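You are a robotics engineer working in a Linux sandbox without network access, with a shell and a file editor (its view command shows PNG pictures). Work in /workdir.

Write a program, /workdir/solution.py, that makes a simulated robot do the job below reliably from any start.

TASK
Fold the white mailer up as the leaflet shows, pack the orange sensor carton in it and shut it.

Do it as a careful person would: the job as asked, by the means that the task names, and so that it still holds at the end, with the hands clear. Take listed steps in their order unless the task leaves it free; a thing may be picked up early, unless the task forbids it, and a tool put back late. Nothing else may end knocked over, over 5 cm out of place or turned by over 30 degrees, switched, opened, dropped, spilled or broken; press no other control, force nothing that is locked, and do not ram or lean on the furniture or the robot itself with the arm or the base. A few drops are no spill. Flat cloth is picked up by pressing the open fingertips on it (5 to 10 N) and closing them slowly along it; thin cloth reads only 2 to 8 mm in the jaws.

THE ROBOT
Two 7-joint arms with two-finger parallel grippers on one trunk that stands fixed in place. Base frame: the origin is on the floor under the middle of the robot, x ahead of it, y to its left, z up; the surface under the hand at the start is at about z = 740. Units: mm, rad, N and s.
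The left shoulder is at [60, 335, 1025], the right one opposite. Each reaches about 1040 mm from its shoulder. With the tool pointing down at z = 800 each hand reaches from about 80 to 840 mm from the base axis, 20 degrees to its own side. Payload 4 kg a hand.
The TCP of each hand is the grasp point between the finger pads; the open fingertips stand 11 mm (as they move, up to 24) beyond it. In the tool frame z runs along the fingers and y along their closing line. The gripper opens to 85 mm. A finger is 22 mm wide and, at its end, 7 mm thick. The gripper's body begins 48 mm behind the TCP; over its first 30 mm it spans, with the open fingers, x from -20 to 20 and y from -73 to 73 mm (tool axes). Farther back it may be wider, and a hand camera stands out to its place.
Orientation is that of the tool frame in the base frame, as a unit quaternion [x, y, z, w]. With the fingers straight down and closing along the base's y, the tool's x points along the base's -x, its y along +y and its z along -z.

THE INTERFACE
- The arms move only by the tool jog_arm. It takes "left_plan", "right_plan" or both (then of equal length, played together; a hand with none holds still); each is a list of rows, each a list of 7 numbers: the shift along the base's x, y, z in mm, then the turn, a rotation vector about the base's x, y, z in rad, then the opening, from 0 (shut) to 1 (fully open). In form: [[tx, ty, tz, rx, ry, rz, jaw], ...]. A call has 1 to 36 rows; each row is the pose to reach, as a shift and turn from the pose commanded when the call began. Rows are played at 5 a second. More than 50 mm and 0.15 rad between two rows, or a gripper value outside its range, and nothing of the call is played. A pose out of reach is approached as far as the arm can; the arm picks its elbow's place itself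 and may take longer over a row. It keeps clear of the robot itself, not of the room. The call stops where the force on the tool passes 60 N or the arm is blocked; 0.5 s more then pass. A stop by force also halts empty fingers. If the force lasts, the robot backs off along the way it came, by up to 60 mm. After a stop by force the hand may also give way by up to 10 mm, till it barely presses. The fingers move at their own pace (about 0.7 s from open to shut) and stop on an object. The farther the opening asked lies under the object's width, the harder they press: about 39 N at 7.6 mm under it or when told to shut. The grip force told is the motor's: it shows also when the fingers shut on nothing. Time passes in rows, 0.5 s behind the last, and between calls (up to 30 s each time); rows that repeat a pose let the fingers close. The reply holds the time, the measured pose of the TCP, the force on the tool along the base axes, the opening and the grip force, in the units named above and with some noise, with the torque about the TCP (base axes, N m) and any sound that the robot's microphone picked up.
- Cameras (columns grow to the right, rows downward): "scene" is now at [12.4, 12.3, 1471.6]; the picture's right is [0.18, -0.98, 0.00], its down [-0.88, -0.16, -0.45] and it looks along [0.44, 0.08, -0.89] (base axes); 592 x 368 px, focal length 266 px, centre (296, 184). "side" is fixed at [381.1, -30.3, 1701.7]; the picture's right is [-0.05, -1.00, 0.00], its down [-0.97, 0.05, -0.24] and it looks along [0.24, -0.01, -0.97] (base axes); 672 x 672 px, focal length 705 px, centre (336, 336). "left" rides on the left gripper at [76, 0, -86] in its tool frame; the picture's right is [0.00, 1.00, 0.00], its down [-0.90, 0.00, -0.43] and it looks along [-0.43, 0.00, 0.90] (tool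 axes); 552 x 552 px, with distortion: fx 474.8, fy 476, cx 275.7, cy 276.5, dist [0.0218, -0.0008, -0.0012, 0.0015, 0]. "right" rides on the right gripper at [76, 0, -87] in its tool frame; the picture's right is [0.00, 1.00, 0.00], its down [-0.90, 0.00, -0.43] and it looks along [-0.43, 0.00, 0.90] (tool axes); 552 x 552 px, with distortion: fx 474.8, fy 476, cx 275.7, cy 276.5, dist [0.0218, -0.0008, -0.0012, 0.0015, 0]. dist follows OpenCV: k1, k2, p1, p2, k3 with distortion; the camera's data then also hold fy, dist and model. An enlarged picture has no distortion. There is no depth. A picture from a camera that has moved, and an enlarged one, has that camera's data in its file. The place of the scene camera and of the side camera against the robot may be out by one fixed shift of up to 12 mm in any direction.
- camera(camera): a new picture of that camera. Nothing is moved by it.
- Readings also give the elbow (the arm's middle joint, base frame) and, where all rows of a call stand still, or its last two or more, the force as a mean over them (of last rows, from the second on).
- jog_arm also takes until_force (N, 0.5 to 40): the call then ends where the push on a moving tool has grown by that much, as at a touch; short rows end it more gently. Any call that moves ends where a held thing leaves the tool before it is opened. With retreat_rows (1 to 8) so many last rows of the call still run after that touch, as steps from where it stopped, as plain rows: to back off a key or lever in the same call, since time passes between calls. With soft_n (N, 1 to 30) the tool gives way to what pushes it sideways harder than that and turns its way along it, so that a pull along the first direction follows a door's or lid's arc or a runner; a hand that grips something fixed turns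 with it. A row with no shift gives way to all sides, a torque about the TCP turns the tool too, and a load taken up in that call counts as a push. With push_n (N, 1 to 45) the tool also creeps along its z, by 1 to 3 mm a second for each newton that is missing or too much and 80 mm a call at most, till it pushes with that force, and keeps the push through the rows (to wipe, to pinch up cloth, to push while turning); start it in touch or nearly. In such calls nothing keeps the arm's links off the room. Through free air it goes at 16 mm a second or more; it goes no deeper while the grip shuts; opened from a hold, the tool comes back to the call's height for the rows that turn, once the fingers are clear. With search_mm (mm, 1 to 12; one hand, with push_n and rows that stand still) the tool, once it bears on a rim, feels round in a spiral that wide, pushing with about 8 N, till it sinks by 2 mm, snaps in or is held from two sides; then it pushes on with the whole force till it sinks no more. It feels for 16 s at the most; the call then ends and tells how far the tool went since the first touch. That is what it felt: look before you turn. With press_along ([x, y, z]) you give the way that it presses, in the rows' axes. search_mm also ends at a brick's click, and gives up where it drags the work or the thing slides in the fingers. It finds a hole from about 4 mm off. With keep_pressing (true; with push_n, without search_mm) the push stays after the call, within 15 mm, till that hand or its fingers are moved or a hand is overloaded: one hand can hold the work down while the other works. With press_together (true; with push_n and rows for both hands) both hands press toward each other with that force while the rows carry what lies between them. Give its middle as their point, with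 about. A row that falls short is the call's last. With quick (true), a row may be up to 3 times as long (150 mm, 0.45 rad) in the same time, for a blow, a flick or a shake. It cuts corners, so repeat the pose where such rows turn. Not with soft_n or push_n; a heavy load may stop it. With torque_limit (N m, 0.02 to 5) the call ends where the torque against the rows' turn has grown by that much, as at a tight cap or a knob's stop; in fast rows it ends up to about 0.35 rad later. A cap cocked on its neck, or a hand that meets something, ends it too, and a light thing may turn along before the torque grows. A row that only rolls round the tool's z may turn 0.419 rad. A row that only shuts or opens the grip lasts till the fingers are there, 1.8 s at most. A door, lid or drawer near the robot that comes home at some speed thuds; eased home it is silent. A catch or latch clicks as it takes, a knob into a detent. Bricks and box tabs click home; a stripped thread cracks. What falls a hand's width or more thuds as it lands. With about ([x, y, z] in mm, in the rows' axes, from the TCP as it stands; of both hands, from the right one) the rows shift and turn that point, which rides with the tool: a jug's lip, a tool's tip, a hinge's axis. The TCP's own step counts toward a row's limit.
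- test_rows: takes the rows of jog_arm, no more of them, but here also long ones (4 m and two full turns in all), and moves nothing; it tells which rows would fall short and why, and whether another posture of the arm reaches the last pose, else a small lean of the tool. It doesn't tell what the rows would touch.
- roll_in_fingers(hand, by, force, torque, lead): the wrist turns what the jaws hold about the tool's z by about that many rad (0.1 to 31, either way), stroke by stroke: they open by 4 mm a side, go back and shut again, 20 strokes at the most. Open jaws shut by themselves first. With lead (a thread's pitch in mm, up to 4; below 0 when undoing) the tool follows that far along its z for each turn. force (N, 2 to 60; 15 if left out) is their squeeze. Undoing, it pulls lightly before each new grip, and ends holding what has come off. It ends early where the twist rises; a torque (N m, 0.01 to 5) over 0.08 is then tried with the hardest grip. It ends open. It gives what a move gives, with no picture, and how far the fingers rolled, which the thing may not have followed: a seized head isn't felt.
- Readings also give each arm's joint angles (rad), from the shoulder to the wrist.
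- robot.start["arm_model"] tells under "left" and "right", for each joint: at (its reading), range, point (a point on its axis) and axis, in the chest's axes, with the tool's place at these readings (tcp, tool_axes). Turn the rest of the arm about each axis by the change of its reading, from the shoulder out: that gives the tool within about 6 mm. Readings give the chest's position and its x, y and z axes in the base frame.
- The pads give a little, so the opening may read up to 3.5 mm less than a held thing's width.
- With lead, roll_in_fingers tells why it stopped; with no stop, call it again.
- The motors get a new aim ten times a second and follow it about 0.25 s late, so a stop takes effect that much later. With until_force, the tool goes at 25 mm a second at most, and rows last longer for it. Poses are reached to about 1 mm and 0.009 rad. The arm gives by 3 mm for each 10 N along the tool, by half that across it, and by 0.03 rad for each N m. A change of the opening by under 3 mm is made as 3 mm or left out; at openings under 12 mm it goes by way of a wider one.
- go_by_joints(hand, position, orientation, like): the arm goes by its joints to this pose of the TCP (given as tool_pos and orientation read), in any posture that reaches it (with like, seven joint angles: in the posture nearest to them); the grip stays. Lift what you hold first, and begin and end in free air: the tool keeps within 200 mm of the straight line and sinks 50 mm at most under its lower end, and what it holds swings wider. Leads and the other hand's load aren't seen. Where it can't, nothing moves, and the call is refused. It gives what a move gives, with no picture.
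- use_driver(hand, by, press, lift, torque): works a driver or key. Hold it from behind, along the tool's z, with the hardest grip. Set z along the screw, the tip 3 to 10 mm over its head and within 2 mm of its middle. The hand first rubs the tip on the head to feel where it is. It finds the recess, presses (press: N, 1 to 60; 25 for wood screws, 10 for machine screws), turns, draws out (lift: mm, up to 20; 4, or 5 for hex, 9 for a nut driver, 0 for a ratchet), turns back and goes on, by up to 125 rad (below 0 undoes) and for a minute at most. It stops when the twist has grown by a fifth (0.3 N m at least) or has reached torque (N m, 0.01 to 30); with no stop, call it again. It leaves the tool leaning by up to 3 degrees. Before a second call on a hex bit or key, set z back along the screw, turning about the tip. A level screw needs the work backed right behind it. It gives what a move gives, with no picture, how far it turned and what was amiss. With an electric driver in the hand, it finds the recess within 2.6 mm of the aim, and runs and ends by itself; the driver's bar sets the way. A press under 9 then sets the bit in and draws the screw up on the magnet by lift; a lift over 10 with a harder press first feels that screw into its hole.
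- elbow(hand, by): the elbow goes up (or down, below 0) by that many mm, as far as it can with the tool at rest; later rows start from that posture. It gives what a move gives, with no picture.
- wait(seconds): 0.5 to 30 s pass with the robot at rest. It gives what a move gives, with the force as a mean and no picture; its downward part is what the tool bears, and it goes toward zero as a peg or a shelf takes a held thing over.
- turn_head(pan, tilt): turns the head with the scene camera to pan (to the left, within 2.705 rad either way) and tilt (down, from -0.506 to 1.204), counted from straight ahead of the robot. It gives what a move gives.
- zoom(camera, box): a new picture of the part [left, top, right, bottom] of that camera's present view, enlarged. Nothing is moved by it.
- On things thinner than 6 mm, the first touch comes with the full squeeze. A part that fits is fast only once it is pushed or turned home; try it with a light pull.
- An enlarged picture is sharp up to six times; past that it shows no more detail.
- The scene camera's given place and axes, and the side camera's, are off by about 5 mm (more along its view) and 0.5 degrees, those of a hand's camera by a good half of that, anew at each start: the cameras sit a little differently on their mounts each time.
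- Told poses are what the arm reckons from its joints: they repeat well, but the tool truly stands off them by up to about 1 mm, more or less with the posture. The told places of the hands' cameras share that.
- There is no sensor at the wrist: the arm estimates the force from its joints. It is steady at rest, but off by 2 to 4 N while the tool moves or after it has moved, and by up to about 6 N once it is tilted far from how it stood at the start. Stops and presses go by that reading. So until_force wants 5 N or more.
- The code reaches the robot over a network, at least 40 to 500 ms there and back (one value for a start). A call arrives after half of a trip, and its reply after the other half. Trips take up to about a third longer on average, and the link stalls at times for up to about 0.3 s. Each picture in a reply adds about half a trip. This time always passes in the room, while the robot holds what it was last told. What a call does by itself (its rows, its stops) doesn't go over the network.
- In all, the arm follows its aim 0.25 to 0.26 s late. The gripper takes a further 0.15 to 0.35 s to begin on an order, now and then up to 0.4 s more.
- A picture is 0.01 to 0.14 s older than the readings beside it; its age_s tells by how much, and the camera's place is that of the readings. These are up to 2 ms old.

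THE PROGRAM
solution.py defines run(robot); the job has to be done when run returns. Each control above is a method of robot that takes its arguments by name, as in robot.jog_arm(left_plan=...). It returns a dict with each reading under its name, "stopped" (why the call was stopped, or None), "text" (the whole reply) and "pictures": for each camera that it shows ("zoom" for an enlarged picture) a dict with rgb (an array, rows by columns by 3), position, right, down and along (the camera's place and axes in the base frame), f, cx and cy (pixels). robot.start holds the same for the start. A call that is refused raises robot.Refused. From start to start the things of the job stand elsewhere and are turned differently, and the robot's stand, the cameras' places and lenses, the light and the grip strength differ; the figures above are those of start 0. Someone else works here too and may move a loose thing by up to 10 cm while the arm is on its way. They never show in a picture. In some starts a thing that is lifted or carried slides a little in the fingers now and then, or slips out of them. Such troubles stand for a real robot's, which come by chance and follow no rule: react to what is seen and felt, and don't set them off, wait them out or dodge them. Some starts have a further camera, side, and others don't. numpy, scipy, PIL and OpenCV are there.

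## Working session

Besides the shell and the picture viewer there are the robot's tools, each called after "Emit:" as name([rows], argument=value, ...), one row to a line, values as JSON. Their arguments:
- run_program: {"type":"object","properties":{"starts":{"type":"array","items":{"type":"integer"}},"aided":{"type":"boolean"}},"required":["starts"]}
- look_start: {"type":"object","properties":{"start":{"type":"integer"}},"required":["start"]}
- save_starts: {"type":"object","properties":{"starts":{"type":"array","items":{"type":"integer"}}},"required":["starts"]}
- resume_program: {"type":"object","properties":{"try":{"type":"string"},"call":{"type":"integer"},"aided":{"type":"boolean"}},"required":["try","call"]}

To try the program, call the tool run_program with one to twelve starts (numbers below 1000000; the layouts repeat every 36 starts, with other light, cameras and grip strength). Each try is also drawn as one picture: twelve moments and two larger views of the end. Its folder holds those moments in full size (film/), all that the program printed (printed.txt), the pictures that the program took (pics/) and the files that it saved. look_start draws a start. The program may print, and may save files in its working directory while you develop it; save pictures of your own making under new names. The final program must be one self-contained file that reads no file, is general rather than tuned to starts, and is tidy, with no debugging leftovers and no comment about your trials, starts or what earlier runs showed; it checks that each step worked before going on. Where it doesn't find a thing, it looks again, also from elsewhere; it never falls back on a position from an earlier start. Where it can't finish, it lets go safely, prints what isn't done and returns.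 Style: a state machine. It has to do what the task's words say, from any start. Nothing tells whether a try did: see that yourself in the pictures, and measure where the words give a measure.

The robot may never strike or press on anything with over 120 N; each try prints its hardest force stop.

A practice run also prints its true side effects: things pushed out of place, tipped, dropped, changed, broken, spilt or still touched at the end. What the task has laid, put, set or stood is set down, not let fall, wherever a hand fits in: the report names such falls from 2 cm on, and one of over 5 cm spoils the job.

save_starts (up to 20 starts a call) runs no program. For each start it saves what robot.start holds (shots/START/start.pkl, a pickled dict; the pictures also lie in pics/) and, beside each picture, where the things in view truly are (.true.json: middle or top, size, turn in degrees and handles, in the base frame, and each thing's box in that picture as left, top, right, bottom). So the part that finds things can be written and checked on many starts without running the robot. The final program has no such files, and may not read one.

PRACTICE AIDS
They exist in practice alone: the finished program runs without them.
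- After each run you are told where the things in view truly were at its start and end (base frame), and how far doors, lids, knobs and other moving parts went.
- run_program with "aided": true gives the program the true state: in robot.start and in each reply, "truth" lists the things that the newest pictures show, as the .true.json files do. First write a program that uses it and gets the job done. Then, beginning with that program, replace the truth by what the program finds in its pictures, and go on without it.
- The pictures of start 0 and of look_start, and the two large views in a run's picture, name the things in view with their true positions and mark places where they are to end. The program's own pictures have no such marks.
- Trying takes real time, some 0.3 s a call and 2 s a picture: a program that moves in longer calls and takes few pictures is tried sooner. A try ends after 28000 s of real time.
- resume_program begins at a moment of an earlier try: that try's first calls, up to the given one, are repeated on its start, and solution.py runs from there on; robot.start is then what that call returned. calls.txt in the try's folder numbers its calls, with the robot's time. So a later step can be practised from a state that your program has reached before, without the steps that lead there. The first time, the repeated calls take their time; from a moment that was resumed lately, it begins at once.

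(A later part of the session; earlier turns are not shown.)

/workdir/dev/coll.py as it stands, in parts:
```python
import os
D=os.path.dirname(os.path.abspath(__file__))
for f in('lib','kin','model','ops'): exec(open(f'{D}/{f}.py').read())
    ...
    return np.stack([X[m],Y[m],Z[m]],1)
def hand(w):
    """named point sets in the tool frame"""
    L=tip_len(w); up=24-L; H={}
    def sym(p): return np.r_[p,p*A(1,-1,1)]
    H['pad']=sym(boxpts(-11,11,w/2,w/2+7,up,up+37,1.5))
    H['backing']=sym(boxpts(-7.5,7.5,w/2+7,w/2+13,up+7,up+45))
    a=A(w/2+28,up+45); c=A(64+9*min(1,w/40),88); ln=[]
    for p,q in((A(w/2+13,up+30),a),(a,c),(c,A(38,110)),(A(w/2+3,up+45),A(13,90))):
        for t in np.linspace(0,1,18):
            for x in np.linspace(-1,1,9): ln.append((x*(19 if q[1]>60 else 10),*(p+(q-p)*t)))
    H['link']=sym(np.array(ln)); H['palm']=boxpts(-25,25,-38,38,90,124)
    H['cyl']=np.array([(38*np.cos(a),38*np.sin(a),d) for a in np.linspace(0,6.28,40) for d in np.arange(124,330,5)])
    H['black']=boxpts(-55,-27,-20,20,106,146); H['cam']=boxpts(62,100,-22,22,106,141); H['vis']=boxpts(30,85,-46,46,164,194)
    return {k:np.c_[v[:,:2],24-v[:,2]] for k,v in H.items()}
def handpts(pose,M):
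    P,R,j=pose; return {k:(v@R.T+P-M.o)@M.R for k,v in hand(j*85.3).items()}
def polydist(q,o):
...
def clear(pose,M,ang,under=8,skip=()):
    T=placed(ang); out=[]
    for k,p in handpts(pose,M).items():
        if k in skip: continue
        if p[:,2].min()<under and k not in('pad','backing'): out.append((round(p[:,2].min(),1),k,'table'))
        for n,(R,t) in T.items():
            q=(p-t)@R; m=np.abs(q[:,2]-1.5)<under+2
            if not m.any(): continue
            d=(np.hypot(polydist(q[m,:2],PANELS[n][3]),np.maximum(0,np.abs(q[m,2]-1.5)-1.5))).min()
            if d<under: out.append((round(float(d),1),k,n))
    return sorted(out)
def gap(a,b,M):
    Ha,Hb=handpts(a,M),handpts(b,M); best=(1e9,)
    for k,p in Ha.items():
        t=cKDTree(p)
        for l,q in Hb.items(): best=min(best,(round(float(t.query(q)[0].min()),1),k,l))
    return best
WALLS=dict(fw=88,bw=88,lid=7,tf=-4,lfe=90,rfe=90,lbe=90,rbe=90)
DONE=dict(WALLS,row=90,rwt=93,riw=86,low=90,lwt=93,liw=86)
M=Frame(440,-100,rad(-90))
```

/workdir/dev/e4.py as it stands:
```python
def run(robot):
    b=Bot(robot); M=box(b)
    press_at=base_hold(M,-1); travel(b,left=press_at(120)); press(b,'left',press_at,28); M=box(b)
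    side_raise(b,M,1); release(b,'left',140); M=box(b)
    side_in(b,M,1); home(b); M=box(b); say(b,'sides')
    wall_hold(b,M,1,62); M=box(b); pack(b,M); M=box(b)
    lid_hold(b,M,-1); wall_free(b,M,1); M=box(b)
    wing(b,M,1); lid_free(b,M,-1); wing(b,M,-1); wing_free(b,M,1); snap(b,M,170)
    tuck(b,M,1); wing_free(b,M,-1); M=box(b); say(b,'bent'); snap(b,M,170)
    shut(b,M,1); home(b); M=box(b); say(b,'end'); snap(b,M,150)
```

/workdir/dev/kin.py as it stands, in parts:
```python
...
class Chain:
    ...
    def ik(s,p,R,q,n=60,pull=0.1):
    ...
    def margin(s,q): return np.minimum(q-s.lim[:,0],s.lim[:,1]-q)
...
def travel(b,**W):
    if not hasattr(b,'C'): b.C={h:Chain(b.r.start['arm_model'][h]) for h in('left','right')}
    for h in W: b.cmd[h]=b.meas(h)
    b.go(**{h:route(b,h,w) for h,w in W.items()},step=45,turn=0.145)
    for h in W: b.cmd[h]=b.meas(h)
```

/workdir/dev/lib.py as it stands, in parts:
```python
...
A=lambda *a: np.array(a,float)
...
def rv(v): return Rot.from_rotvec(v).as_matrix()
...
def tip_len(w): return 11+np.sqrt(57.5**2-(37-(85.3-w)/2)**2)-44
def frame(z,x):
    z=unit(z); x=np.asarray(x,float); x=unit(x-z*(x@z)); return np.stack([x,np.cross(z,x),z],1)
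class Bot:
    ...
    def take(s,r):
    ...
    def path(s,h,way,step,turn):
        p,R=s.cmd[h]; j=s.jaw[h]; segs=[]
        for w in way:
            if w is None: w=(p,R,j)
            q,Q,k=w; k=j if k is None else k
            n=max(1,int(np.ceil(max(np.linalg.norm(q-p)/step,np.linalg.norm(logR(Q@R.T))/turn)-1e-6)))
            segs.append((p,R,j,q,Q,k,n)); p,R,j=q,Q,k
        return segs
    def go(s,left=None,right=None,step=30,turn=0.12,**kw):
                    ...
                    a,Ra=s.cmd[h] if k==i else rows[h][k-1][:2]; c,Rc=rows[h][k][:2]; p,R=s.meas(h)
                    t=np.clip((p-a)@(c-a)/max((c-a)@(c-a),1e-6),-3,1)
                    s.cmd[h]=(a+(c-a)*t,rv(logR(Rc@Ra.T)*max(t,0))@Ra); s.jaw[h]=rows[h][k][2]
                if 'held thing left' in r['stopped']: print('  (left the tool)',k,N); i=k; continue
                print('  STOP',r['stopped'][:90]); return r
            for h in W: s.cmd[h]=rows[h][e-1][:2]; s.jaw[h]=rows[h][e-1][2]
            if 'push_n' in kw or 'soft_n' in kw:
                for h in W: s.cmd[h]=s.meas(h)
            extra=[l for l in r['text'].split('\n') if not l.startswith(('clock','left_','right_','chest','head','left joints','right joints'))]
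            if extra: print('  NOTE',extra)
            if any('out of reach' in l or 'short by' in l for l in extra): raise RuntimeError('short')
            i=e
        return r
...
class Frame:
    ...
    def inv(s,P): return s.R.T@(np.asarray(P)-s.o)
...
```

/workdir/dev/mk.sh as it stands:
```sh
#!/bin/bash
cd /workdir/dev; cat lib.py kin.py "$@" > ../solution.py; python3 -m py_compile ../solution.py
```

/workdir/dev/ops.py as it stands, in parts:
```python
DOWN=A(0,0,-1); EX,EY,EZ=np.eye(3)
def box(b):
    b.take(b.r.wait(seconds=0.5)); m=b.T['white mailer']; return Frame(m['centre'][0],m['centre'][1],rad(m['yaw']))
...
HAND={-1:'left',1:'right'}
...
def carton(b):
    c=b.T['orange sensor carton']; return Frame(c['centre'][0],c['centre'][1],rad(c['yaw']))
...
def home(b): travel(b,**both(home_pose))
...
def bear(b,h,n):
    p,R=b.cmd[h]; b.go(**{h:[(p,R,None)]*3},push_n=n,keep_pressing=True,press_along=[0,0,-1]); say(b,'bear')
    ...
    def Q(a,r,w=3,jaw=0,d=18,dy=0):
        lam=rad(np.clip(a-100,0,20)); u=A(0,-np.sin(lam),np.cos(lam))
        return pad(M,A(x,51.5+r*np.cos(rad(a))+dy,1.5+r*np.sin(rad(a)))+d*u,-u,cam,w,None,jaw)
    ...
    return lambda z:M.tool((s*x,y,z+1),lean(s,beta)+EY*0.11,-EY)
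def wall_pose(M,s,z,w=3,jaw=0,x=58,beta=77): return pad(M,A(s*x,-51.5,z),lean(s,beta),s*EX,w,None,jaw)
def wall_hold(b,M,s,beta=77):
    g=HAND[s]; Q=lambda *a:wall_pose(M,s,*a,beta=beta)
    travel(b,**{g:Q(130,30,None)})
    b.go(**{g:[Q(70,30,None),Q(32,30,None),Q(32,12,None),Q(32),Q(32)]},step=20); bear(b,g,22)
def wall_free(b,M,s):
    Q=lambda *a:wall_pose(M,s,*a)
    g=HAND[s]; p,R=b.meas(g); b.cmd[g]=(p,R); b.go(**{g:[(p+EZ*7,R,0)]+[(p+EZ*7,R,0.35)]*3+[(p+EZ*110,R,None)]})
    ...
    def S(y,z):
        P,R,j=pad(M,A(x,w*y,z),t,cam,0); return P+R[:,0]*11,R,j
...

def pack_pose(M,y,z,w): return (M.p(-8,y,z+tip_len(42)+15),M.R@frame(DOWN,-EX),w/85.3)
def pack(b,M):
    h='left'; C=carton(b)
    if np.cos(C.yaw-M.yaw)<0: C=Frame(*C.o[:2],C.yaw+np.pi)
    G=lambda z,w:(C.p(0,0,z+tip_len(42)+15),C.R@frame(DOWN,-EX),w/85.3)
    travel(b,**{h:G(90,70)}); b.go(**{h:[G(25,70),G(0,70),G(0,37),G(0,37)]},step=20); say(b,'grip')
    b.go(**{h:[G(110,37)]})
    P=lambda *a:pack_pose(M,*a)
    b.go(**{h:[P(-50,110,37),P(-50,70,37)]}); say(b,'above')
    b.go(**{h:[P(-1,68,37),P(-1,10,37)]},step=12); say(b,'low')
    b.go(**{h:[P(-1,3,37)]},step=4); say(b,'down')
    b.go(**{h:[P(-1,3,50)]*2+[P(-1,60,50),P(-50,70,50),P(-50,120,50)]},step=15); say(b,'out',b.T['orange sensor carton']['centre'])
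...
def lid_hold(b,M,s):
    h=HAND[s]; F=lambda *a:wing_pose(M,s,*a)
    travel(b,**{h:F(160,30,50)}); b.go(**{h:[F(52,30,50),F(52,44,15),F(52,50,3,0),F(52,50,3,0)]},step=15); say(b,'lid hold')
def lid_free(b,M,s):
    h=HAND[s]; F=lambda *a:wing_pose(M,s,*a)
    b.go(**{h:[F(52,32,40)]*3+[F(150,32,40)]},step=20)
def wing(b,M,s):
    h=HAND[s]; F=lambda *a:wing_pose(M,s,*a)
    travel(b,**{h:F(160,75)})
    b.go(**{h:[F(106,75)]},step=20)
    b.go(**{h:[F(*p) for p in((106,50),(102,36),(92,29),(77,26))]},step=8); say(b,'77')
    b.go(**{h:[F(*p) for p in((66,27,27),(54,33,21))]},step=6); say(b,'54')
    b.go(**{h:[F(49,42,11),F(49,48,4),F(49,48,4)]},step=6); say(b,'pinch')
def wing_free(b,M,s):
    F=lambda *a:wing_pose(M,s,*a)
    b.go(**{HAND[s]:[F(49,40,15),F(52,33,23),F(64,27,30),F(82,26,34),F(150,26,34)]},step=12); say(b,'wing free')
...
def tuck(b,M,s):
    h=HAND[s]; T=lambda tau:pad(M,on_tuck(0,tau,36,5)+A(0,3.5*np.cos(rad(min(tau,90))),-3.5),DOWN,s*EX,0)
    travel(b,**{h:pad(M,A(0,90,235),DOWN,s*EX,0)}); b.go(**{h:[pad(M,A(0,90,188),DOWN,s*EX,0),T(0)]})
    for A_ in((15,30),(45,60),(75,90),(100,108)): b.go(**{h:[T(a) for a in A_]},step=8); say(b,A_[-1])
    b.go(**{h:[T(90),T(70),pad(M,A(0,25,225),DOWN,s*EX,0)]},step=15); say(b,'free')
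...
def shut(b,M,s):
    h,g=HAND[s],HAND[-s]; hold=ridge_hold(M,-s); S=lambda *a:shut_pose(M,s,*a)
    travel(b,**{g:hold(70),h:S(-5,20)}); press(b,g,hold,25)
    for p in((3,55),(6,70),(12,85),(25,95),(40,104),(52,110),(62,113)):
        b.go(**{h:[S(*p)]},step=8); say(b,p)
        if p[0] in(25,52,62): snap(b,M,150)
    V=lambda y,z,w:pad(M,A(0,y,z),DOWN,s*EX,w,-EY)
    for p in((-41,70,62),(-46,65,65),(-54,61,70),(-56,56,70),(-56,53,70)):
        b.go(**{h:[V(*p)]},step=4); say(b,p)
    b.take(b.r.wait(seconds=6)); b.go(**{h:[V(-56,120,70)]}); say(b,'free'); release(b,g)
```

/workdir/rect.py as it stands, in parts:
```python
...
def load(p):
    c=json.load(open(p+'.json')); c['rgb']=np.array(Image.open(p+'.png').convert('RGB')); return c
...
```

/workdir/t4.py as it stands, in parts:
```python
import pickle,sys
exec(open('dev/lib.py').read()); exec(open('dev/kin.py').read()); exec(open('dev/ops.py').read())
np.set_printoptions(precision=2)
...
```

```bash
cd /workdir; grep -v "stops so far" runs/047_start0/printed.txt | cut -c1-150 | head -46
```

```text
645 bear L(-5 9 28|0.0) R(-0 1 1|29.9) bw=89 fw=90 liw=88 low=90 lwt=91 lid=6 row=7 @449,-76,741 -91 t0
653 pinch L(-5 8 28|0.0) R(-1 -2 3|2.9) bw=89 fw=90 liw=88 low=90 lwt=91 riw=68 row=12 rwt=9 @449,-76,741 -91 t0
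665 free L(-3 2 26|0.0) R(-0 -0 -1|44.1) bw=89 fw=90 liw=88 low=90 lwt=91 lid=6 riw=21 @450,-81,741 -92 t0
683 bear L(-2 4 20|3.2) R(-1 0 -0|44.1) bw=89 fw=90 liw=88 low=90 lwt=91 riw=21 row=48 @449,-80,742 -92 t0
690 swept L(0 1 20|3.2) R(0 -7 4|0.0) fw=90 liw=88 low=90 lwt=91 lid=6 rbe=92 rfe=92 riw=44 row=91 rwt=18 @451,-81,742 -92 t0
691 (85, 63) L(-0 2 20|3.2) R(0 -4 6|0.0) fw=90 liw=88 low=90 lwt=91 lid=6 rbe=93 rfe=92 riw=50 row=91 rwt=32 @451,-81,741 -92 t0
691 (81, 58) L(-1 2 21|3.2) R(0 -5 9|0.0) fw=90 liw=88 low=90 lwt=91 lid=6 rbe=93 rfe=92 riw=34 row=91 rwt=58 @451,-81,741 -92 t0
692 (78, 53) L(-1 2 21|3.2) R(-1 -7 14|0.0) fw=90 liw=88 low=90 lwt=91 lid=6 rbe=93 rfe=92 riw=23 row=91 rwt=89 @451,-81,741 -92 t0
693 (78, 48) L(-1 4 21|3.2) R(-4 -8 26|0.0) fw=90 liw=88 low=90 lwt=91 lid=6 rbe=95 rfe=94 riw=22 row=91 rwt=94 @451,-81,741 -92 t0
703 free L(-1 5 23|3.2) R(0 0 -1|0.0) bw=89 fw=90 liw=88 low=90 lwt=91 lid=6 riw=21 row=52 rwt=55 @451,-81,742 -92 t0
714 L(0 4 22|2.9) R(0 2 3|44.1) bw=89 fw=90 liw=88 low=90 lwt=91 riw=53 row=87 rwt=87 @451,-81,742 -92 t0
716 (61, 22, 30) L(0 4 23|2.9) R(1 0 1|30.4) bw=89 fw=90 liw=88 low=90 lwt=91 riw=56 row=89 rwt=93 @451,-82,742 -92 t0
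717 (71, 21, 20) L(1 3 21|2.9) R(-0 3 0|21.2) bw=89 fw=90 liw=88 low=90 lwt=91 riw=68 row=89 rwt=94 @451,-82,741 -92 t0
719 (77, 22, 14) L(-1 3 20|2.9) R(0 1 0|15.1) bw=89 fw=90 liw=88 low=90 lwt=91 riw=95 row=89 rwt=76 @451,-82,741 -92 t0
720 (80, 24, 10, 0) L(-1 2 20|2.9) R(1 -2 -2|9.3) bw=89 fw=90 liw=88 low=90 lwt=91 riw=110 row=90 rwt=70 @452,-82,742 -92 t1
722 (86, 24, 10, 0) L(-2 1 22|2.9) R(1 7 -3|9.3) bw=89 fw=90 liw=88 low=90 lwt=91 riw=110 row=90 rwt=70 @451,-83,742 -92 t1
723 (86, 22, 14) L(-1 0 22|2.9) R(-1 5 2|14.8) bw=89 fw=90 liw=88 low=90 lwt=91 riw=106 row=90 rwt=74 @451,-83,742 -93 t0
  NOTE ['heard: click']
724 (86, 12, 14) L(-2 1 21|2.9) R(1 4 3|14.8) bw=89 fw=90 liw=88 low=90 lwt=91 riw=97 row=90 rwt=84 @451,-83,742 -93 t0
726 free L(-2 3 25|3.2) R(1 -0 0|29.6) fw=90 liw=88 low=90 lwt=91 lid=6 riw=96 row=90 rwt=83 @452,-83,742 -92 t0
733 seat L(1 0 19|3.2) R(-4 -1 24|0.0) fw=90 liw=88 low=90 lwt=91 lid=6 riw=86 row=90 rwt=94 @453,-83,741 -92 t0
734 free L(0 2 22|2.9) R(1 0 -1|0.0) bw=89 fw=90 liw=88 low=90 lwt=91 lid=6 riw=86 rwt=94 tf=-14 @453,-83,742 -92 t0
747 sides L(0 3 1|29.9) R(0 1 1|29.9) low=90 lwt=91 lid=6 riw=86 row=90 rwt=94 tf=-14 @452,-81,741 -92 t0
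755 bear L(1 3 -0|29.9) R(-1 -3 23|2.9) bw=89 fw=90 liw=88 low=90 lwt=91 lid=7 riw=85 row=90 rwt=94 @452,-84,742 -92 t0
769 grip L(1 2 2|42.0) R(-2 -1 21|3.2) bw=90 fw=90 liw=88 low=90 lwt=91 lid=7 riw=85 row=90 rwt=94 @453,-83,742 -92 t0
776 above L(18 11 27|46.1) R(-17 -11 24|8.1) bw=91 fw=90 liw=86 llw=-6 lwt=93 lid=61 riw=84 rlw=-57 row=90 rwt=96 tf=-14 @433,-75,746 -79 t5
  STOP stopped in row 10 (left hand): the force on the tool passed its limit at 68 N (the reading
778 low L(1 4 7|46.7) R(-2 -1 3|5.2) bw=91 fw=90 liw=86 llw=-6 lwt=93 lid=60 riw=84 rlw=-63 row=90 rwt=96 tf=-14 @442,-79,741 -85 t0
  STOP stopped in row 13 (left hand): the force on the tool passed its limit at 61 N (the reading
781 down L(2 3 5|47.3) R(-3 -1 1|5.2) bw=90 fw=90 liw=86 llw=-6 lwt=94 lid=61 riw=84 rlw=-63 row=90 rwt=95 tf=-14 @442,-80,741 -85 t0
785 out [594.0, -88.0, 754.0] L(1 0 0|49.3) R(-0 0 5|3.2) bw=91 fw=90 liw=86 lid=50 riw=84 rlw=-60 row=90 rwt=95 @447,-83,742 -89 t1
799 lid hold L(0 2 2|0.0) R(-0 0 4|3.2) fw=90 liw=86 lwt=94 lid=50 riw=84 rlw=-60 row=90 rwt=95 @447,-84,742 -90 t1
813 77 L(1 1 2|0.0) R(1 -2 -0|32.8) bw=90 liw=86 low=90 lwt=94 lid=32 riw=84 rlw=-32 row=90 rwt=95 tf=-9 @429,-42,742 -90 t0
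815 54 L(1 1 2|0.0) R(1 -3 -2|20.9) bw=90 liw=86 low=90 lwt=94 lid=32 riw=84 rlw=-31 row=90 rwt=95 tf=-9 @427,-35,742 -89 t0
816 pinch L(1 1 2|0.0) R(0 0 -1|4.9) bw=90 liw=86 low=90 lwt=94 lid=32 riw=84 rlw=-31 row=90 rwt=95 tf=-9 @427,-35,742 -89 t0
825 77 L(1 2 2|31.9) R(0 0 -2|4.9) bw=90 liw=86 low=90 lwt=94 lid=35 riw=84 rlw=-31 row=90 rwt=95 tf=-9 @424,-35,742 -87 t0
826 54 L(-1 3 2|20.9) R(0 0 -2|4.9) bw=90 liw=86 low=90 lwt=94 lid=35 riw=84 rlw=-31 row=90 rwt=95 tf=-9 @424,-35,742 -87 t0
828 pinch L(-1 2 1|3.2) R(0 0 -2|4.9) bw=90 liw=86 low=90 lwt=94 lid=35 riw=84 rlw=-31 row=90 rwt=95 tf=-9 @424,-35,742 -87 t0
831 wing free L(-1 2 1|3.2) R(1 1 -1|34.5) bw=90 fw=90 liw=86 low=90 lwt=94 lid=35 rlw=-30 rwt=95 tf=-9 @424,-36,742 -88 t0
842 30 L(-1 2 2|3.2) R(1 -0 1|0.0) bw=90 fw=90 liw=86 low=90 lwt=94 lid=35 rlw=-30 rwt=95 tf=-9 @424,-36,742 -88 t0
843 60 L(-1 2 2|3.2) R(-0 -0 2|0.0) bw=90 fw=90 liw=86 low=90 lwt=94 lid=35 rlw=-30 rwt=95 tf=-9 @424,-36,742 -88 t0
845 90 L(-1 2 2|3.2) R(0 -0 2|0.0) bw=90 fw=90 liw=86 low=90 lwt=94 lid=35 rlw=-30 rwt=95 tf=-9 @424,-36,742 -88 t0
846 108 L(-1 2 2|3.2) R(-1 -0 2|0.0) bw=90 liw=86 low=90 lwt=94 lid=35 riw=84 rlw=-30 rwt=95 tf=-9 @424,-36,742 -88 t0
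848 free L(-1 2 2|3.2) R(0 -1 -0|0.0) bw=90 fw=90 liw=86 low=90 lwt=94 lid=35 rlw=-30 rwt=95 tf=-9 @424,-36,742 -88 t0
851 wing free L(-0 1 2|33.9) R(0 -1 -0|0.0) bw=90 fw=90 liw=86 low=90 lwt=94 lid=35 rlw=-30 rwt=95 tf=-9 @424,-36,742 -87 t0
852 bent L(-0 0 2|33.9) R(0 -1 -0|0.0) bw=90 fw=90 liw=86 low=90 lwt=94 lid=35 rlw=-30 rwt=95 tf=-9 @424,-36,742 -87 t0
```

```bash
cd /workdir
cat > dev/fake.py <<'E'
import pickle,sys
class Fake:
    """kinematic stand-in: reports what the hands would come near"""
    class Refused(Exception): pass
    def __init__(s,M,ang,start=0,carton=(720,170,-90)):
        s.start=pickle.load(open(f'/workdir/shots/{start}/start.pkl','rb')); s.M=M; s.ang=dict(ang); s.carton=carton
        s.C={h:Chain(s.start['arm_model'][h]) for h in('left','right')}; s.t=0; s.seen={}; s.held=None
        s.S={h:[np.array(s.start[h+'_tool_pos']),Rot.from_quat(s.start[h+'_orientation']).as_matrix(),1.,np.array(s.start[h+'_joint angles'])] for h in s.C}
        s.start=dict(s.start,**s.reply())
    def reply(s):
        r=dict(clock=s.t,stopped=None,text='')
        for h,(p,R,j,q) in s.S.items(): r.update({h+'_tool_pos':p,h+'_orientation':Rot.from_matrix(R).as_quat(),h+'_gripper_width':j*85.3,h+'_ft_force':np.zeros(3),h+'_grip_force':0,h+'_joint angles':q})
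        r['truth']=[dict(name='white mailer',centre=s.M.o+1,yaw=deg(s.M.yaw),tilt=0),dict(name='orange sensor carton',centre=A(*s.carton[:2],754),yaw=s.carton[2])]
        return r
    def note(s,k,v): s.seen[k]=min(s.seen.get(k,1e9),v)
    def flush(s):
        o=' '.join(f'{k}:{v:.1f}' for k,v in sorted(s.seen.items(),key=lambda x:x[1])); s.seen={}; return o
    def jog_arm(s,left_plan=None,right_plan=None,**kw):
        W={h:p for h,p in(('left',left_plan),('right',right_plan)) if p}; S0={h:list(s.S[h]) for h in W}
        for i in range(len(next(iter(W.values())))):
            s.t+=0.2
            for h in W:
                r=W[h][i]; p=S0[h][0]+r[:3]; R=rv(r[3:6])@S0[h][1]; q,ok=s.C[h].ik(p,R,s.S[h][3],n=30)
                if not ok: s.note(h[0]+'-NOIK',0)
                m=s.C[h].margin(q)
                if m.min()<0.1: s.note(h[0]+'-J%d'%(m.argmin()+1),m.min())
                s.S[h]=[p,R,r[6],q]
                for d,k,n in clear(s.S[h][:3],s.M,s.ang,5): s.note(f'{h[0]}-{k}/{n}',d)
            if np.linalg.norm(s.S['left'][0]-s.S['right'][0])<330:
                g=gap(s.S['left'][:3],s.S['right'][:3],s.M)
                if g[0]<18: s.note('HANDS-%s/%s'%g[1:],g[0])
        s.t+=0.8; return s.reply()
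    def wait(s,seconds): s.t+=seconds+0.3; return s.reply()
def say(b,*a):
    o=b.r.flush()
    if o: print(f'{b.r.t:.0f}',*a,'|',o)
def snap(*a): pass
E
python3 - <<'E'
s=open('dev/coll.py').read()
s=s.replace("def hand(w):","import functools\n@functools.lru_cache(200)\ndef hand(w):").replace("hand(j*85.3)","hand(round(j*85.3))")
s=s.replace("    Ha,Hb=handpts(a,M),handpts(b,M); best=(1e9,)\n","""    Ha,Hb=handpts(a,M),handpts(b,M)
    na,nb=[np.concatenate([[k]*len(v[::3]) for k,v in H.items()]) for H in(Ha,Hb)]; pa,pb=[np.concatenate([v[::3] for v in H.values()]) for H in(Ha,Hb)]
    d,i=cKDTree(pa).query(pb,distance_upper_bound=40); j=d.argmin()
    return (40,'','') if d[j]>40 else (round(float(d[j]),1),str(na[i[j]]),str(nb[j]))
""")
s=s.replace("        if k in skip: continue\n","        if k in skip or p[:,2].min()>215 or np.abs(p[:,:2]).min(0).max()>260: continue\n")
open('dev/coll.py','w').write(s)
s=open('dev/ops.py').read()
s=s.replace("    b.go(**{h:[G(110,37)]})\n","    b.go(**{h:[G(70,37)]})\n")
s=s.replace("    b.go(**{h:[P(-50,110,37),P(-50,70,37)]}); say(b,'above')","""    V=lambda y:(M.p(-210,y,110),P(0,0,37)[1],37/85.3)
    b.go(**{h:[V(max(-50,M.inv(C.o)[1]-60)),V(-50),P(-50,72,37)]},step=40); say(b,'above')""")
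s=s.replace("def wall_pose(M,s,z,w=3,jaw=0,x=58,beta=77)","def wall_pose(M,s,z,w=3,jaw=0,x=55,beta=77)")
s=s.replace("def pack_pose(M,y,z,w): return (M.p(-8,y,z+tip_len(42)+15),M.R@frame(DOWN,-EX),w/85.3)","def pack_pose(M,y,z,w): return (M.p(-10,y,z+tip_len(42)+15),M.R@frame(DOWN,-EX),w/85.3)")
open('dev/ops.py','w').write(s)
E
cat > t5.py <<'E'
exec(open('dev/coll.py').read().replace("os.path.dirname(os.path.abspath(__file__))","'dev'"))
for x,z,beta in((55,32,77),(55,40,70),(55,44,65),(58,44,68),(50,46,58),(55,46,62)):
    w=wall_pose(M,1,z,x=x,beta=beta); print(x,z,beta,[c for c in clear(w,M,DONE,8) if c[2]!='fw'][:2],gap(pack_pose(M,-1,3,50),w,M),gap(pack_pose(M,-50,70,42),w,M),gap(pack_pose(M,-35,66,42),w,M))
E
python3 t5.py
```

```text
55 32 77 [(7.9, 'pad', 'riw')] (6.1, 'black', 'palm') (3.2, 'black', 'black') (2.0, 'black', 'black')
55 40 70 [(6.9, 'pad', 'riw'), (7.8, 'pad', 'rwt')] (10.6, 'black', 'black') (5.7, 'black', 'black') (4.8, 'black', 'black')
55 44 65 [(6.5, 'pad', 'riw'), (7.1, 'pad', 'rwt')] (12.4, 'black', 'black') (15.6, 'black', 'black') (14.0, 'black', 'black')
58 44 68 [(4.9, 'pad', 'riw'), (5.6, 'pad', 'rwt')] (11.3, 'black', 'black') (11.8, 'black', 'black') (10.3, 'black', 'black')
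50 46 58 [] (19.0, 'black', 'black') (25.3, 'black', 'black') (23.3, 'black', 'black')
55 46 62 [(6.3, 'pad', 'riw'), (6.9, 'pad', 'rwt')] (16.7, 'black', 'black') (21.4, 'black', 'black') (19.4, 'black', 'black')
```

```bash
cd /workdir; python3 - <<'E'
s=open('dev/ops.py').read()
i=s.index('def wall_hold('); j=s.index('def wall_free')
s=s[:i]+'''def wall_hold(b,M,s,x=55,z=32,beta=77):
    g=HAND[s]; Q=lambda *a:wall_pose(M,s,*a,x=x,beta=beta)
    travel(b,**{g:Q(130,30,None)})
    b.go(**{g:[Q(70,30,None),Q(z,30,None),Q(z,12,None),Q(z),Q(z)]},step=20); bear(b,g,22)
'''+s[j:]
open('dev/ops.py','w').write(s)
s=open('dev/e4.py').read()
s='''def run(robot):
    b=Bot(robot); M=box(b)
    wall_hold(b,M,1,51,45,58); M=box(b); pack(b,M); M=box(b)
'''+s[s.index("    lid_hold(b,M,-1)"):]
open('dev/e4.py','w').write(s)
E
cat > dry.py <<'E'
exec(open('dev/coll.py').read().replace("os.path.dirname(os.path.abspath(__file__))","'dev'")); exec(open('dev/fake.py').read())
r=Fake(M,DONE); b=Bot(r); home(b); r.flush()
wall_hold(b,M,1,51,45,58); pack(b,M); r.ang['lid']=-3
lid_hold(b,M,-1); r.ang['lid']=2; wall_free(b,M,1); say(b,'wf'); wing(b,M,1); r.ang['rlw']=172; lid_free(b,M,-1); say(b,'lf'); wing(b,M,-1); r.ang['llw']=172; wing_free(b,M,1); r.ang['rlw']=95
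tuck(b,M,1); r.ang['tf']=52; wing_free(b,M,-1); r.ang['llw']=95; shut(b,M,1); r.ang.update(lid=90,tf=90); home(b); say(b,'end')
E
time python3 dry.py; bash dev/mk.sh ops.py e4.py;  awk '$2>744 && $2<749' runs/047_start0/calls.txt
```

```text
  NOTE ['']
  NOTE ['']
  NOTE ['']
  NOTE ['']
  NOTE ['']
16 bear | r-pad/fw:0.0 r-backing/fw:3.6
  NOTE ['']
  NOTE ['']
  NOTE ['']
  NOTE ['']
  NOTE ['']
  NOTE ['']
36 low | l-link/tf:0.0 l-link/lid:0.0 l-vis/tf:0.0
  NOTE ['']
37 down | l-link/lid:0.0 l-vis/tf:0.0
  NOTE ['']
41 out [720. 170. 754.] | l-link/lid:0.0 l-vis/tf:0.0 l-link/tf:0.0 l-link/fw:3.9
  NOTE ['']
  NOTE ['']
  NOTE ['']
52 lid hold | l-pad/llw:0.0 l-link/llw:0.0 l-pad/lid:0.0 l-backing/llw:0.0 l-backing/lid:0.0 l-link/lid:2.6
  NOTE ['']
54 wf | r-pad/fw:0.0 r-backing/fw:3.6
  NOTE ['']
  NOTE ['']
  NOTE ['']
  NOTE ['']
65 77 | r-pad/rlw:0.0 r-backing/rlw:0.0 r-pad/lid:3.1
  NOTE ['']
66 54 | r-pad/lid:0.0 r-pad/rlw:0.0 r-link/rlw:0.0 r-backing/lid:4.1 r-backing/rlw:4.1
  NOTE ['']
68 pinch | r-link/rlw:0.0 r-pad/lid:0.0 r-pad/rlw:0.0 r-backing/lid:3.1 r-backing/rlw:3.1
  NOTE ['']
  NOTE ['']
  NOTE ['']
  NOTE ['']
77 77 | l-backing/llw:0.0 l-pad/llw:0.0 l-pad/lid:3.1
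  NOTE ['']
79 54 | l-pad/lid:0.0 l-pad/llw:0.0 l-link/llw:0.0 l-backing/lid:4.1 l-backing/llw:4.1
  NOTE ['']
80 pinch | l-link/llw:0.0 l-pad/lid:0.0 l-pad/llw:0.0 l-backing/lid:3.1 l-backing/llw:3.1
  NOTE ['']
83 wing free | r-pad/lid:0.1 r-pad/rlw:0.2
  NOTE ['']
  NOTE ['']
  NOTE ['']
  NOTE ['']
95 30 | r-backing/tf:0.0 r-pad/tf:0.0
  NOTE ['']
96 60 | r-backing/tf:4.9
  NOTE ['']
  NOTE ['']
99 108 | r-link/tf:1.0
  NOTE ['']
  NOTE ['']
104 wing free | l-pad/lid:0.1 l-pad/llw:0.2
  NOTE ['']
  NOTE ['']
  NOTE ['']
  NOTE ['']
114 bear | l-pad/llw:1.2 l-backing/llw:2.7 l-pad/lwt:3.1 l-pad/low:4.0
  NOTE ['']
116 (3, 55) | r-pad/tf:0.0 r-backing/tf:0.0
  NOTE ['']
117 (6, 70) | r-backing/tf:0.0 r-pad/tf:0.0
  NOTE ['']
118 (12, 85) | r-pad/tf:0.2
  NOTE ['']
120 (25, 95) | r-pad/lid:0.0 r-pad/tf:0.0 r-backing/lid:0.2 r-backing/tf:1.1
  NOTE ['']
121 (40, 104) | r-backing/lid:0.0 r-backing/tf:0.0 r-pad/tf:0.0 r-link/lid:0.0 r-link/tf:0.0 r-pad/lid:0.7
  NOTE ['']
123 (52, 110) | r-link/lid:0.0 r-palm/tf:0.0 r-link/tf:0.7 r-black/tf:3.0 r-cam/tf:4.8
  NOTE ['']
124 (62, 113) | r-link/lid:0.0 r-palm/tf:0.0 r-link/tf:0.0 r-black/tf:1.3 r-cam/tf:2.1 r-cyl/tf:3.6
  NOTE ['']
125 (-41, 70, 62) | r-link/lid:0.0 r-link/tf:0.0 r-palm/tf:0.0 r-cyl/tf:1.4 r-black/tf:4.1 r-cam/tf:4.4
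  NOTE ['']
126 (-46, 65, 65) | r-cyl/tf:0.0 r-link/lid:0.0 r-link/tf:0.0 r-palm/tf:0.0
  NOTE ['']
128 (-54, 61, 70) | r-cyl/tf:0.0 r-link/lid:0.0 r-palm/tf:0.0 r-pad/fw:4.4
  NOTE ['']
129 (-56, 56, 70) | r-cyl/tf:0.0 r-link/lid:0.0 r-pad/fw:1.1
  NOTE ['']
130 (-56, 53, 70) | r-cyl/tf:0.0 r-link/lid:0.0 r-pad/fw:1.1
  NOTE ['']
138 free | r-link/lid:0.0 r-link/tf:0.0 r-palm/tf:0.0 r-cyl/tf:4.4
  NOTE ['']
  NOTE ['']
  NOTE ['']
307 745.9 s jog_arm
308 747.1 s wait
real	0m5.561s
user	0m5.173s
sys	0m0.142s
```

```bash
cd /workdir; sed -i "s/if not l.startswith(('clock','left_'/if l and not l.startswith(('stops so','clock','left_'/" dev/lib.py; bash dev/mk.sh ops.py e4.py
```

```text
(no output)
```

Emit:
resume_program(try="runs/047_start0", call=308, aided=true)

```text
start 0: the program ran to its end; ended at 900 s after 73 calls; force stops 0; side effects: none; picture: runs/048_start0/film.png
truly, at the start (base frame, mm): white mailer middle [540.0, -113.0, 741.0], turned -163.0 degrees; orange sensor carton middle [610.0, 83.0, 754.0], turned -105.0 degrees; white mailer inside top [541.0, -116.0, 743.0], turned -163.0 degrees; white mailer left front ear middle [621.0, -8.0, 741.0], turned to -0.0 degrees (shut 90.0, open 0.0); white mailer front wall middle [518.0, -37.0, 741.0], turned to 0.0 degrees (shut 90.0, open 0.0); white mailer right lid wing middle [492.0, -291.0, 741.0], turned to 0.0 degrees (shut 90.0, open 0.0); white mailer right back ear middle [460.0, -218.0, 741.0], turned to 0.0 degrees (shut 90.0, open 0.0); white mailer lid middle [585.0, -263.0, 741.0], turned to -0.0 degrees (shut 90.0, open 0.0); white mailer back wall middle [563.0, -188.0, 741.0], turned to -0.0 degrees (shut 90.0, open 0.0); white mailer right outer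 wall middle [429.0, -146.0, 741.0], turned to -0.0 degrees (shut 90.0, open 0.0); white mailer right front ear middle [415.0, -69.0, 741.0], turned to -0.0 degrees (shut 90.0, open 0.0); white mailer right wall top middle [399.0, -155.0, 741.0], turned to -0.0 degrees (shut 90.0, open 0.0); white mailer tuck flap middle [606.0, -333.0, 741.0], turned to -0.0 degrees (shut 90.0, open 0.0); white mailer right inner wall middle [371.0, -163.0, 741.0], turned to -0.0 degrees (shut 90.0, open 0.0); white mailer left outer wall middle [651.0, -79.0, 741.0], turned to -0.0 degrees (shut 90.0, open 0.0); white mailer left wall top middle [681.0, -71.0, 741.0], turned to -0.0 degrees (shut 90.0, open 0.0)
truly, at the end (base frame, mm): white mailer middle [458.0, -95.0, 741.0], turned -94.0 degrees; orange sensor carton middle [457.0, -81.0, 757.0], turned -94.0 degrees; white mailer inside top [462.0, -95.0, 743.0], turned -94.0 degrees; white mailer right lid wing middle [458.0, -167.0, 826.0], turned to 103.0 degrees (shut 90.0, open 0.0); white mailer right wall top middle [452.0, -180.0, 796.0], turned to 93.2 degrees (shut 90.0, open 0.0); white mailer tuck flap middle [426.0, -92.0, 874.0], turned to 58.6 degrees (shut 90.0, open 0.0); white mailer right outer wall middle [452.0, -183.0, 769.0], turned to 89.5 degrees (shut 90.0, open 0.0); white mailer right front ear middle [423.0, -177.0, 768.0], turned to 89.4 degrees (shut 90.0, open 0.0); white mailer right inner wall middle [453.0, -176.0, 769.0], turned to 86.1 degrees (shut 90.0, open 0.0); white mailer right back ear middle [481.0, -182.0, 767.0], turned to 89.4 degrees (shut 90.0, open 0.0); white mailer lid middle [479.0, -96.0, 837.0], turned to 35.4 degrees (shut 90.0, open 0.0); white mailer left lid wing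 middle [468.0, -23.0, 826.0], turned to 103.2 degrees (shut 90.0, open 0.0); blue patch lead middle [512.0, -463.0, 742.0]; white mailer left wall top middle [464.0, -10.0, 796.0], turned to 91.0 degrees (shut 90.0, open 0.0); white mailer left front ear middle [435.0, -8.0, 768.0], turned to 89.4 degrees (shut 90.0, open 0.0); white mailer left outer wall middle [465.0, -6.0, 769.0], turned to 89.5 degrees (shut 90.0, open 0.0)
truly, parts that move: white mailer left front ear turns from 90 (shut) to 0 (open) degrees: -0 at the start, -0 to 90.3 on the way, 89.4 at the end; white mailer front wall turns from 90 (shut) to 0 (open) degrees: 0 at the start, 0 to 90.5 on the way, 89.4 at the end; white mailer right lid wing turns from 90 (shut) to 0 (open) degrees: 0 at the start, 0 to 172 on the way, 103 at the end; white mailer right back ear turns from 90 (shut) to 0 (open) degrees: 0 at the start, 0 to 95.4 on the way, 89.4 at the end; white mailer lid turns from 90 (shut) to 0 (open) degrees: -0 at the start, -9.4 to 62.4 on the way, 35.4 at the end; white mailer back wall turns from 90 (shut) to 0 (open) degrees: -0 at the start, -0 to 91.4 on the way, 91.1 at the end; white mailer right outer wall turns from 90 (shut) to 0 (open) degrees: -0 at the start, -0 to 90.7 on the way, 89.5 at the end; white mailer right front ear turns from 90 (shut) to 0 (open) degrees: -0 at the start, -0 to 94.9 on the way, 89.4 at the end
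88 llw=172 low=90 lwt=91 lid=-2 riw=86 rlw=103 rwt=94 tf=52 @455,-79,743 -92 t1
852 wing free L(-0 2 1|34.5) R(-1 -0 -1|0.0) bw=90 fw=90 liw=88 llw=104 low=90 lwt=91 riw=86 rlw=103 rwt=94 tf=52 @457,-80,741 -93 t0
853 bent L(-0 2 1|34.5) R(-1 -0 -1|0.0) bw=90 fw=90 liw=88 llw=104 low=90 lwt=91 riw=86 rlw=103 rwt=94 tf=52 @457,-80,741 -93 t0
862 bear L(-3 3 22|68.4) R(-2 0 1|62.1) bw=90 fw=90 liw=88 llw=104 low=90 lwt=91 riw=86 rlw=103 rwt=94 tf=52 @457,-80,741 -93 t0
864 (3, 55) L(-5 4 24|67.9) R(1 -1 1|62.1) bw=90 fw=90 liw=88 llw=104 low=90 lwt=91 lid=4 riw=86 rlw=103 rwt=94 tf=53 @457,-80,741 -93 t0
866 (6, 70) L(-5 4 24|67.9) R(2 -2 4|62.1) bw=90 fw=90 liw=88 llw=104 low=90 lwt=91 lid=7 riw=86 rlw=103 rwt=94 tf=65 @457,-80,741 -93 t0
867 (12, 85) L(-4 4 24|67.9) R(0 -2 4|62.1) bw=91 fw=90 liw=88 llw=103 low=90 lwt=91 lid=13 riw=86 rlw=103 rwt=94 tf=81 @457,-80,741 -93 t0
868 (25, 95) L(-4 4 24|67.9) R(-0 -3 5|62.3) bw=91 fw=90 liw=88 llw=103 low=90 lwt=91 lid=26 riw=86 rlw=103 rwt=94 tf=92 @457,-80,741 -93 t0
870 (40, 104) L(-4 4 24|67.9) R(-3 -2 6|62.3) bw=91 fw=90 liw=88 llw=103 low=90 lwt=91 lid=43 riw=86 rlw=103 row=90 rwt=94 tf=100 @457,-80,741 -93 t0
871 (52, 110) L(-4 4 24|67.6) R(-4 -2 6|62.9) bw=91 fw=90 liw=88 llw=103 low=90 lwt=91 lid=56 riw=86 rlw=103 rwt=94 tf=104 @458,-80,741 -92 t0
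873 (62, 113) L(-3 4 24|67.6) R(-5 -2 12|63.5) bw=90 fw=90 liw=88 llw=103 low=90 lwt=91 lid=62 riw=86 rlw=103 rwt=93 tf=103 @458,-80,741 -92 t0
874 (-41, 70, 62) L(-3 4 24|67.6) R(-4 -1 14|64.1) bw=90 fw=90 liw=88 llw=103 low=90 lwt=91 lid=62 riw=86 rlw=103 rwt=93 tf=103 @458,-80,741 -92 t0
875 (-46, 65, 65) L(-3 4 24|67.6) R(-1 -3 22|65.2) bw=90 fw=90 liw=88 llw=103 low=90 lwt=91 lid=62 riw=86 rlw=103 rwt=93 tf=103 @458,-80,741 -92 t0
876 (-54, 61, 70) L(-3 3 24|67.6) R(3 -4 23|73.9) bw=91 fw=89 liw=88 llw=103 low=90 lwt=91 lid=61 riw=86 rlw=103 rwt=93 tf=97 @458,-80,741 -92 t0
878 (-56, 56, 70) L(-3 4 23|67.6) R(4 -4 31|74.8) bw=91 fw=89 liw=88 llw=103 low=90 lwt=91 lid=61 riw=86 rlw=103 rwt=93 tf=97 @458,-80,741 -92 t0
878 (-56, 53, 70) L(-3 3 23|67.6) R(4 -5 37|76.0) bw=91 fw=89 liw=88 llw=103 low=90 lwt=91 lid=61 riw=86 rlw=103 rwt=93 tf=97 @458,-80,741 -92 t0
  (left the tool) 2 3
887 free L(-3 4 24|67.6) R(0 1 1|69.3) bw=91 fw=89 liw=88 llw=103 low=90 lwt=91 lid=41 riw=86 rlw=103 rwt=93 tf=62 @458,-80,741 -93 t0
  (left the tool) 2 5
900 end L(0 2 1|30.4) R(-1 1 1|29.9) llw=103 low=90 lwt=91 lid=35 riw=86 rlw=103 row=90 rwt=93 tf=59 @458,-95,741 -94 t0
```

```bash
cd /workdir; cat runs/048_start0/printed.txt | cut -c1-150 | sed 's/ low=90//; s/ row=90//; s/ [lr]wt=9[0-9]//g; s/ [lr]iw=8[0-9]//g' | head -22
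```

```text
757 bear L(0 2 0|29.9) R(-2 -2 23|3.2) bw=89 fw=90 lid=6 tf=-14 @452,-81,742 -92 t0
771 grip L(0 2 2|42.0) R(-1 -3 21|3.2) bw=89 fw=90 lid=6 tf=-14 @453,-81,742 -92 t0
777 above L(1 1 -2|42.0) R(-2 -4 24|3.2) bw=90 fw=90 lid=6 tf=-14 @453,-81,742 -92 t0
779 low L(-2 2 -1|42.0) R(-2 -2 22|3.2) bw=88 fw=90 lid=-8 @453,-81,741 -92 t0
780 down L(-1 2 0|42.0) R(-1 -2 22|3.2) bw=87 fw=90 lid=-9 @453,-81,741 -92 t0
785 out [452.0, -70.0, 757.0] L(-0 -1 1|50.5) R(-2 -2 21|3.2) bw=89 fw=90 tf=-12 @453,-80,742 -92 t0
798 lid hold L(2 0 1|3.2) R(-1 -2 22|3.2) fw=90 tf=-12 @454,-80,742 -92 t0
811 77 L(-0 4 3|3.2) R(3 -5 -1|33.6) bw=90 rlw=92 tf=-12 @453,-79,742 -93 t0
813 54 L(0 5 3|2.9) R(0 -5 -1|20.9) bw=90 rlw=142 tf=-12 @455,-79,742 -92 t0
815 pinch L(0 4 2|2.9) R(0 -5 1|6.7) bw=90 rlw=172 tf=-12 @454,-80,741 -92 t0
825 77 L(3 4 2|32.5) R(0 -4 1|7.2) bw=90 llw=93 rlw=172 tf=-12 @452,-82,741 -90 t0
826 54 L(0 5 2|20.9) R(1 -2 -1|6.7) bw=90 llw=143 rlw=172 tf=-12 @454,-81,742 -92 t0
828 pinch L(-0 4 1|6.7) R(-0 -3 -0|6.7) bw=90 llw=172 rlw=172 tf=-12 @453,-80,741 -92 t0
831 wing free L(-0 2 0|6.7) R(2 1 -1|34.5) bw=90 llw=172 rlw=103 tf=-12 @454,-81,741 -92 t0
842 30 L(-3 2 3|7.5) R(3 -0 2|0.0) bw=90 fw=90 llw=172 rlw=103 tf=35 @451,-89,749 -93 t5
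844 60 L(-5 2 3|8.1) R(5 -3 5|0.0) bw=90 fw=90 llw=172 lid=2 rlw=103 tf=58 @449,-87,749 -95 t5
845 90 L(-1 2 -3|7.2) R(2 1 5|0.0) bw=90 fw=90 llw=172 rlw=103 tf=87 @454,-78,742 -93 t0
846 108 L(-1 2 -4|7.2) R(0 -1 7|0.0) bw=90 fw=90 llw=172 rlw=103 tf=106 @455,-77,742 -92 t0
848 free L(-0 2 1|7.2) R(-0 -0 -0|0.0) bw=90 fw=90 llw=172 lid=-2 rlw=103 tf=52 @455,-79,743 -92 t1
852 wing free L(-0 2 1|34.5) R(-1 -0 -1|0.0) bw=90 fw=90 llw=104 rlw=103 tf=52 @457,-80,741 -93 t0
853 bent L(-0 2 1|34.5) R(-1 -0 -1|0.0) bw=90 fw=90 llw=104 rlw=103 tf=52 @457,-80,741 -93 t0
862 bear L(-3 3 22|68.4) R(-2 0 1|62.1) bw=90 fw=90 llw=104 rlw=103 tf=52 @457,-80,741 -93 t0
```

```bash
cd /workdir
python3 - <<'E'
s=open('dev/ops.py').read()
s=s.replace("(25,95),(40,104),(52,110),(62,113)):","(25,98),(40,112),(50,122),(58,126),(65,124)):").replace("if p[0] in(25,52,62): snap(b,M,150)","")
s=s.replace("((-41,70,62),(-46,65,65),","((-40,68,62),(-46,65,65),")
s=s.replace("b.go(**{h:[V(-56,120,70)]}); say(b,'free')","b.go(**{h:[V(-56,64,70)]},step=4); say(b,'off'); b.go(**{h:[V(-56,220,70)]}); say(b,'free')")
open('dev/ops.py','w').write(s)
E
cat > dev/e4.py <<'E'
def run(robot):
    b=Bot(robot); M=box(b)
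    shut(b,M,1); home(b); M=box(b); say(b,'end'); b.take(b.r.wait(seconds=20)); say(b,'later'); snap(b,M,150)
E
bash dev/mk.sh ops.py e4.py; awk '$2>851 && $2<856' runs/048_start0/calls.txt
```

```text
351 851.6 s jog_arm
352 852.8 s wait
353 852.9 s zoom
```

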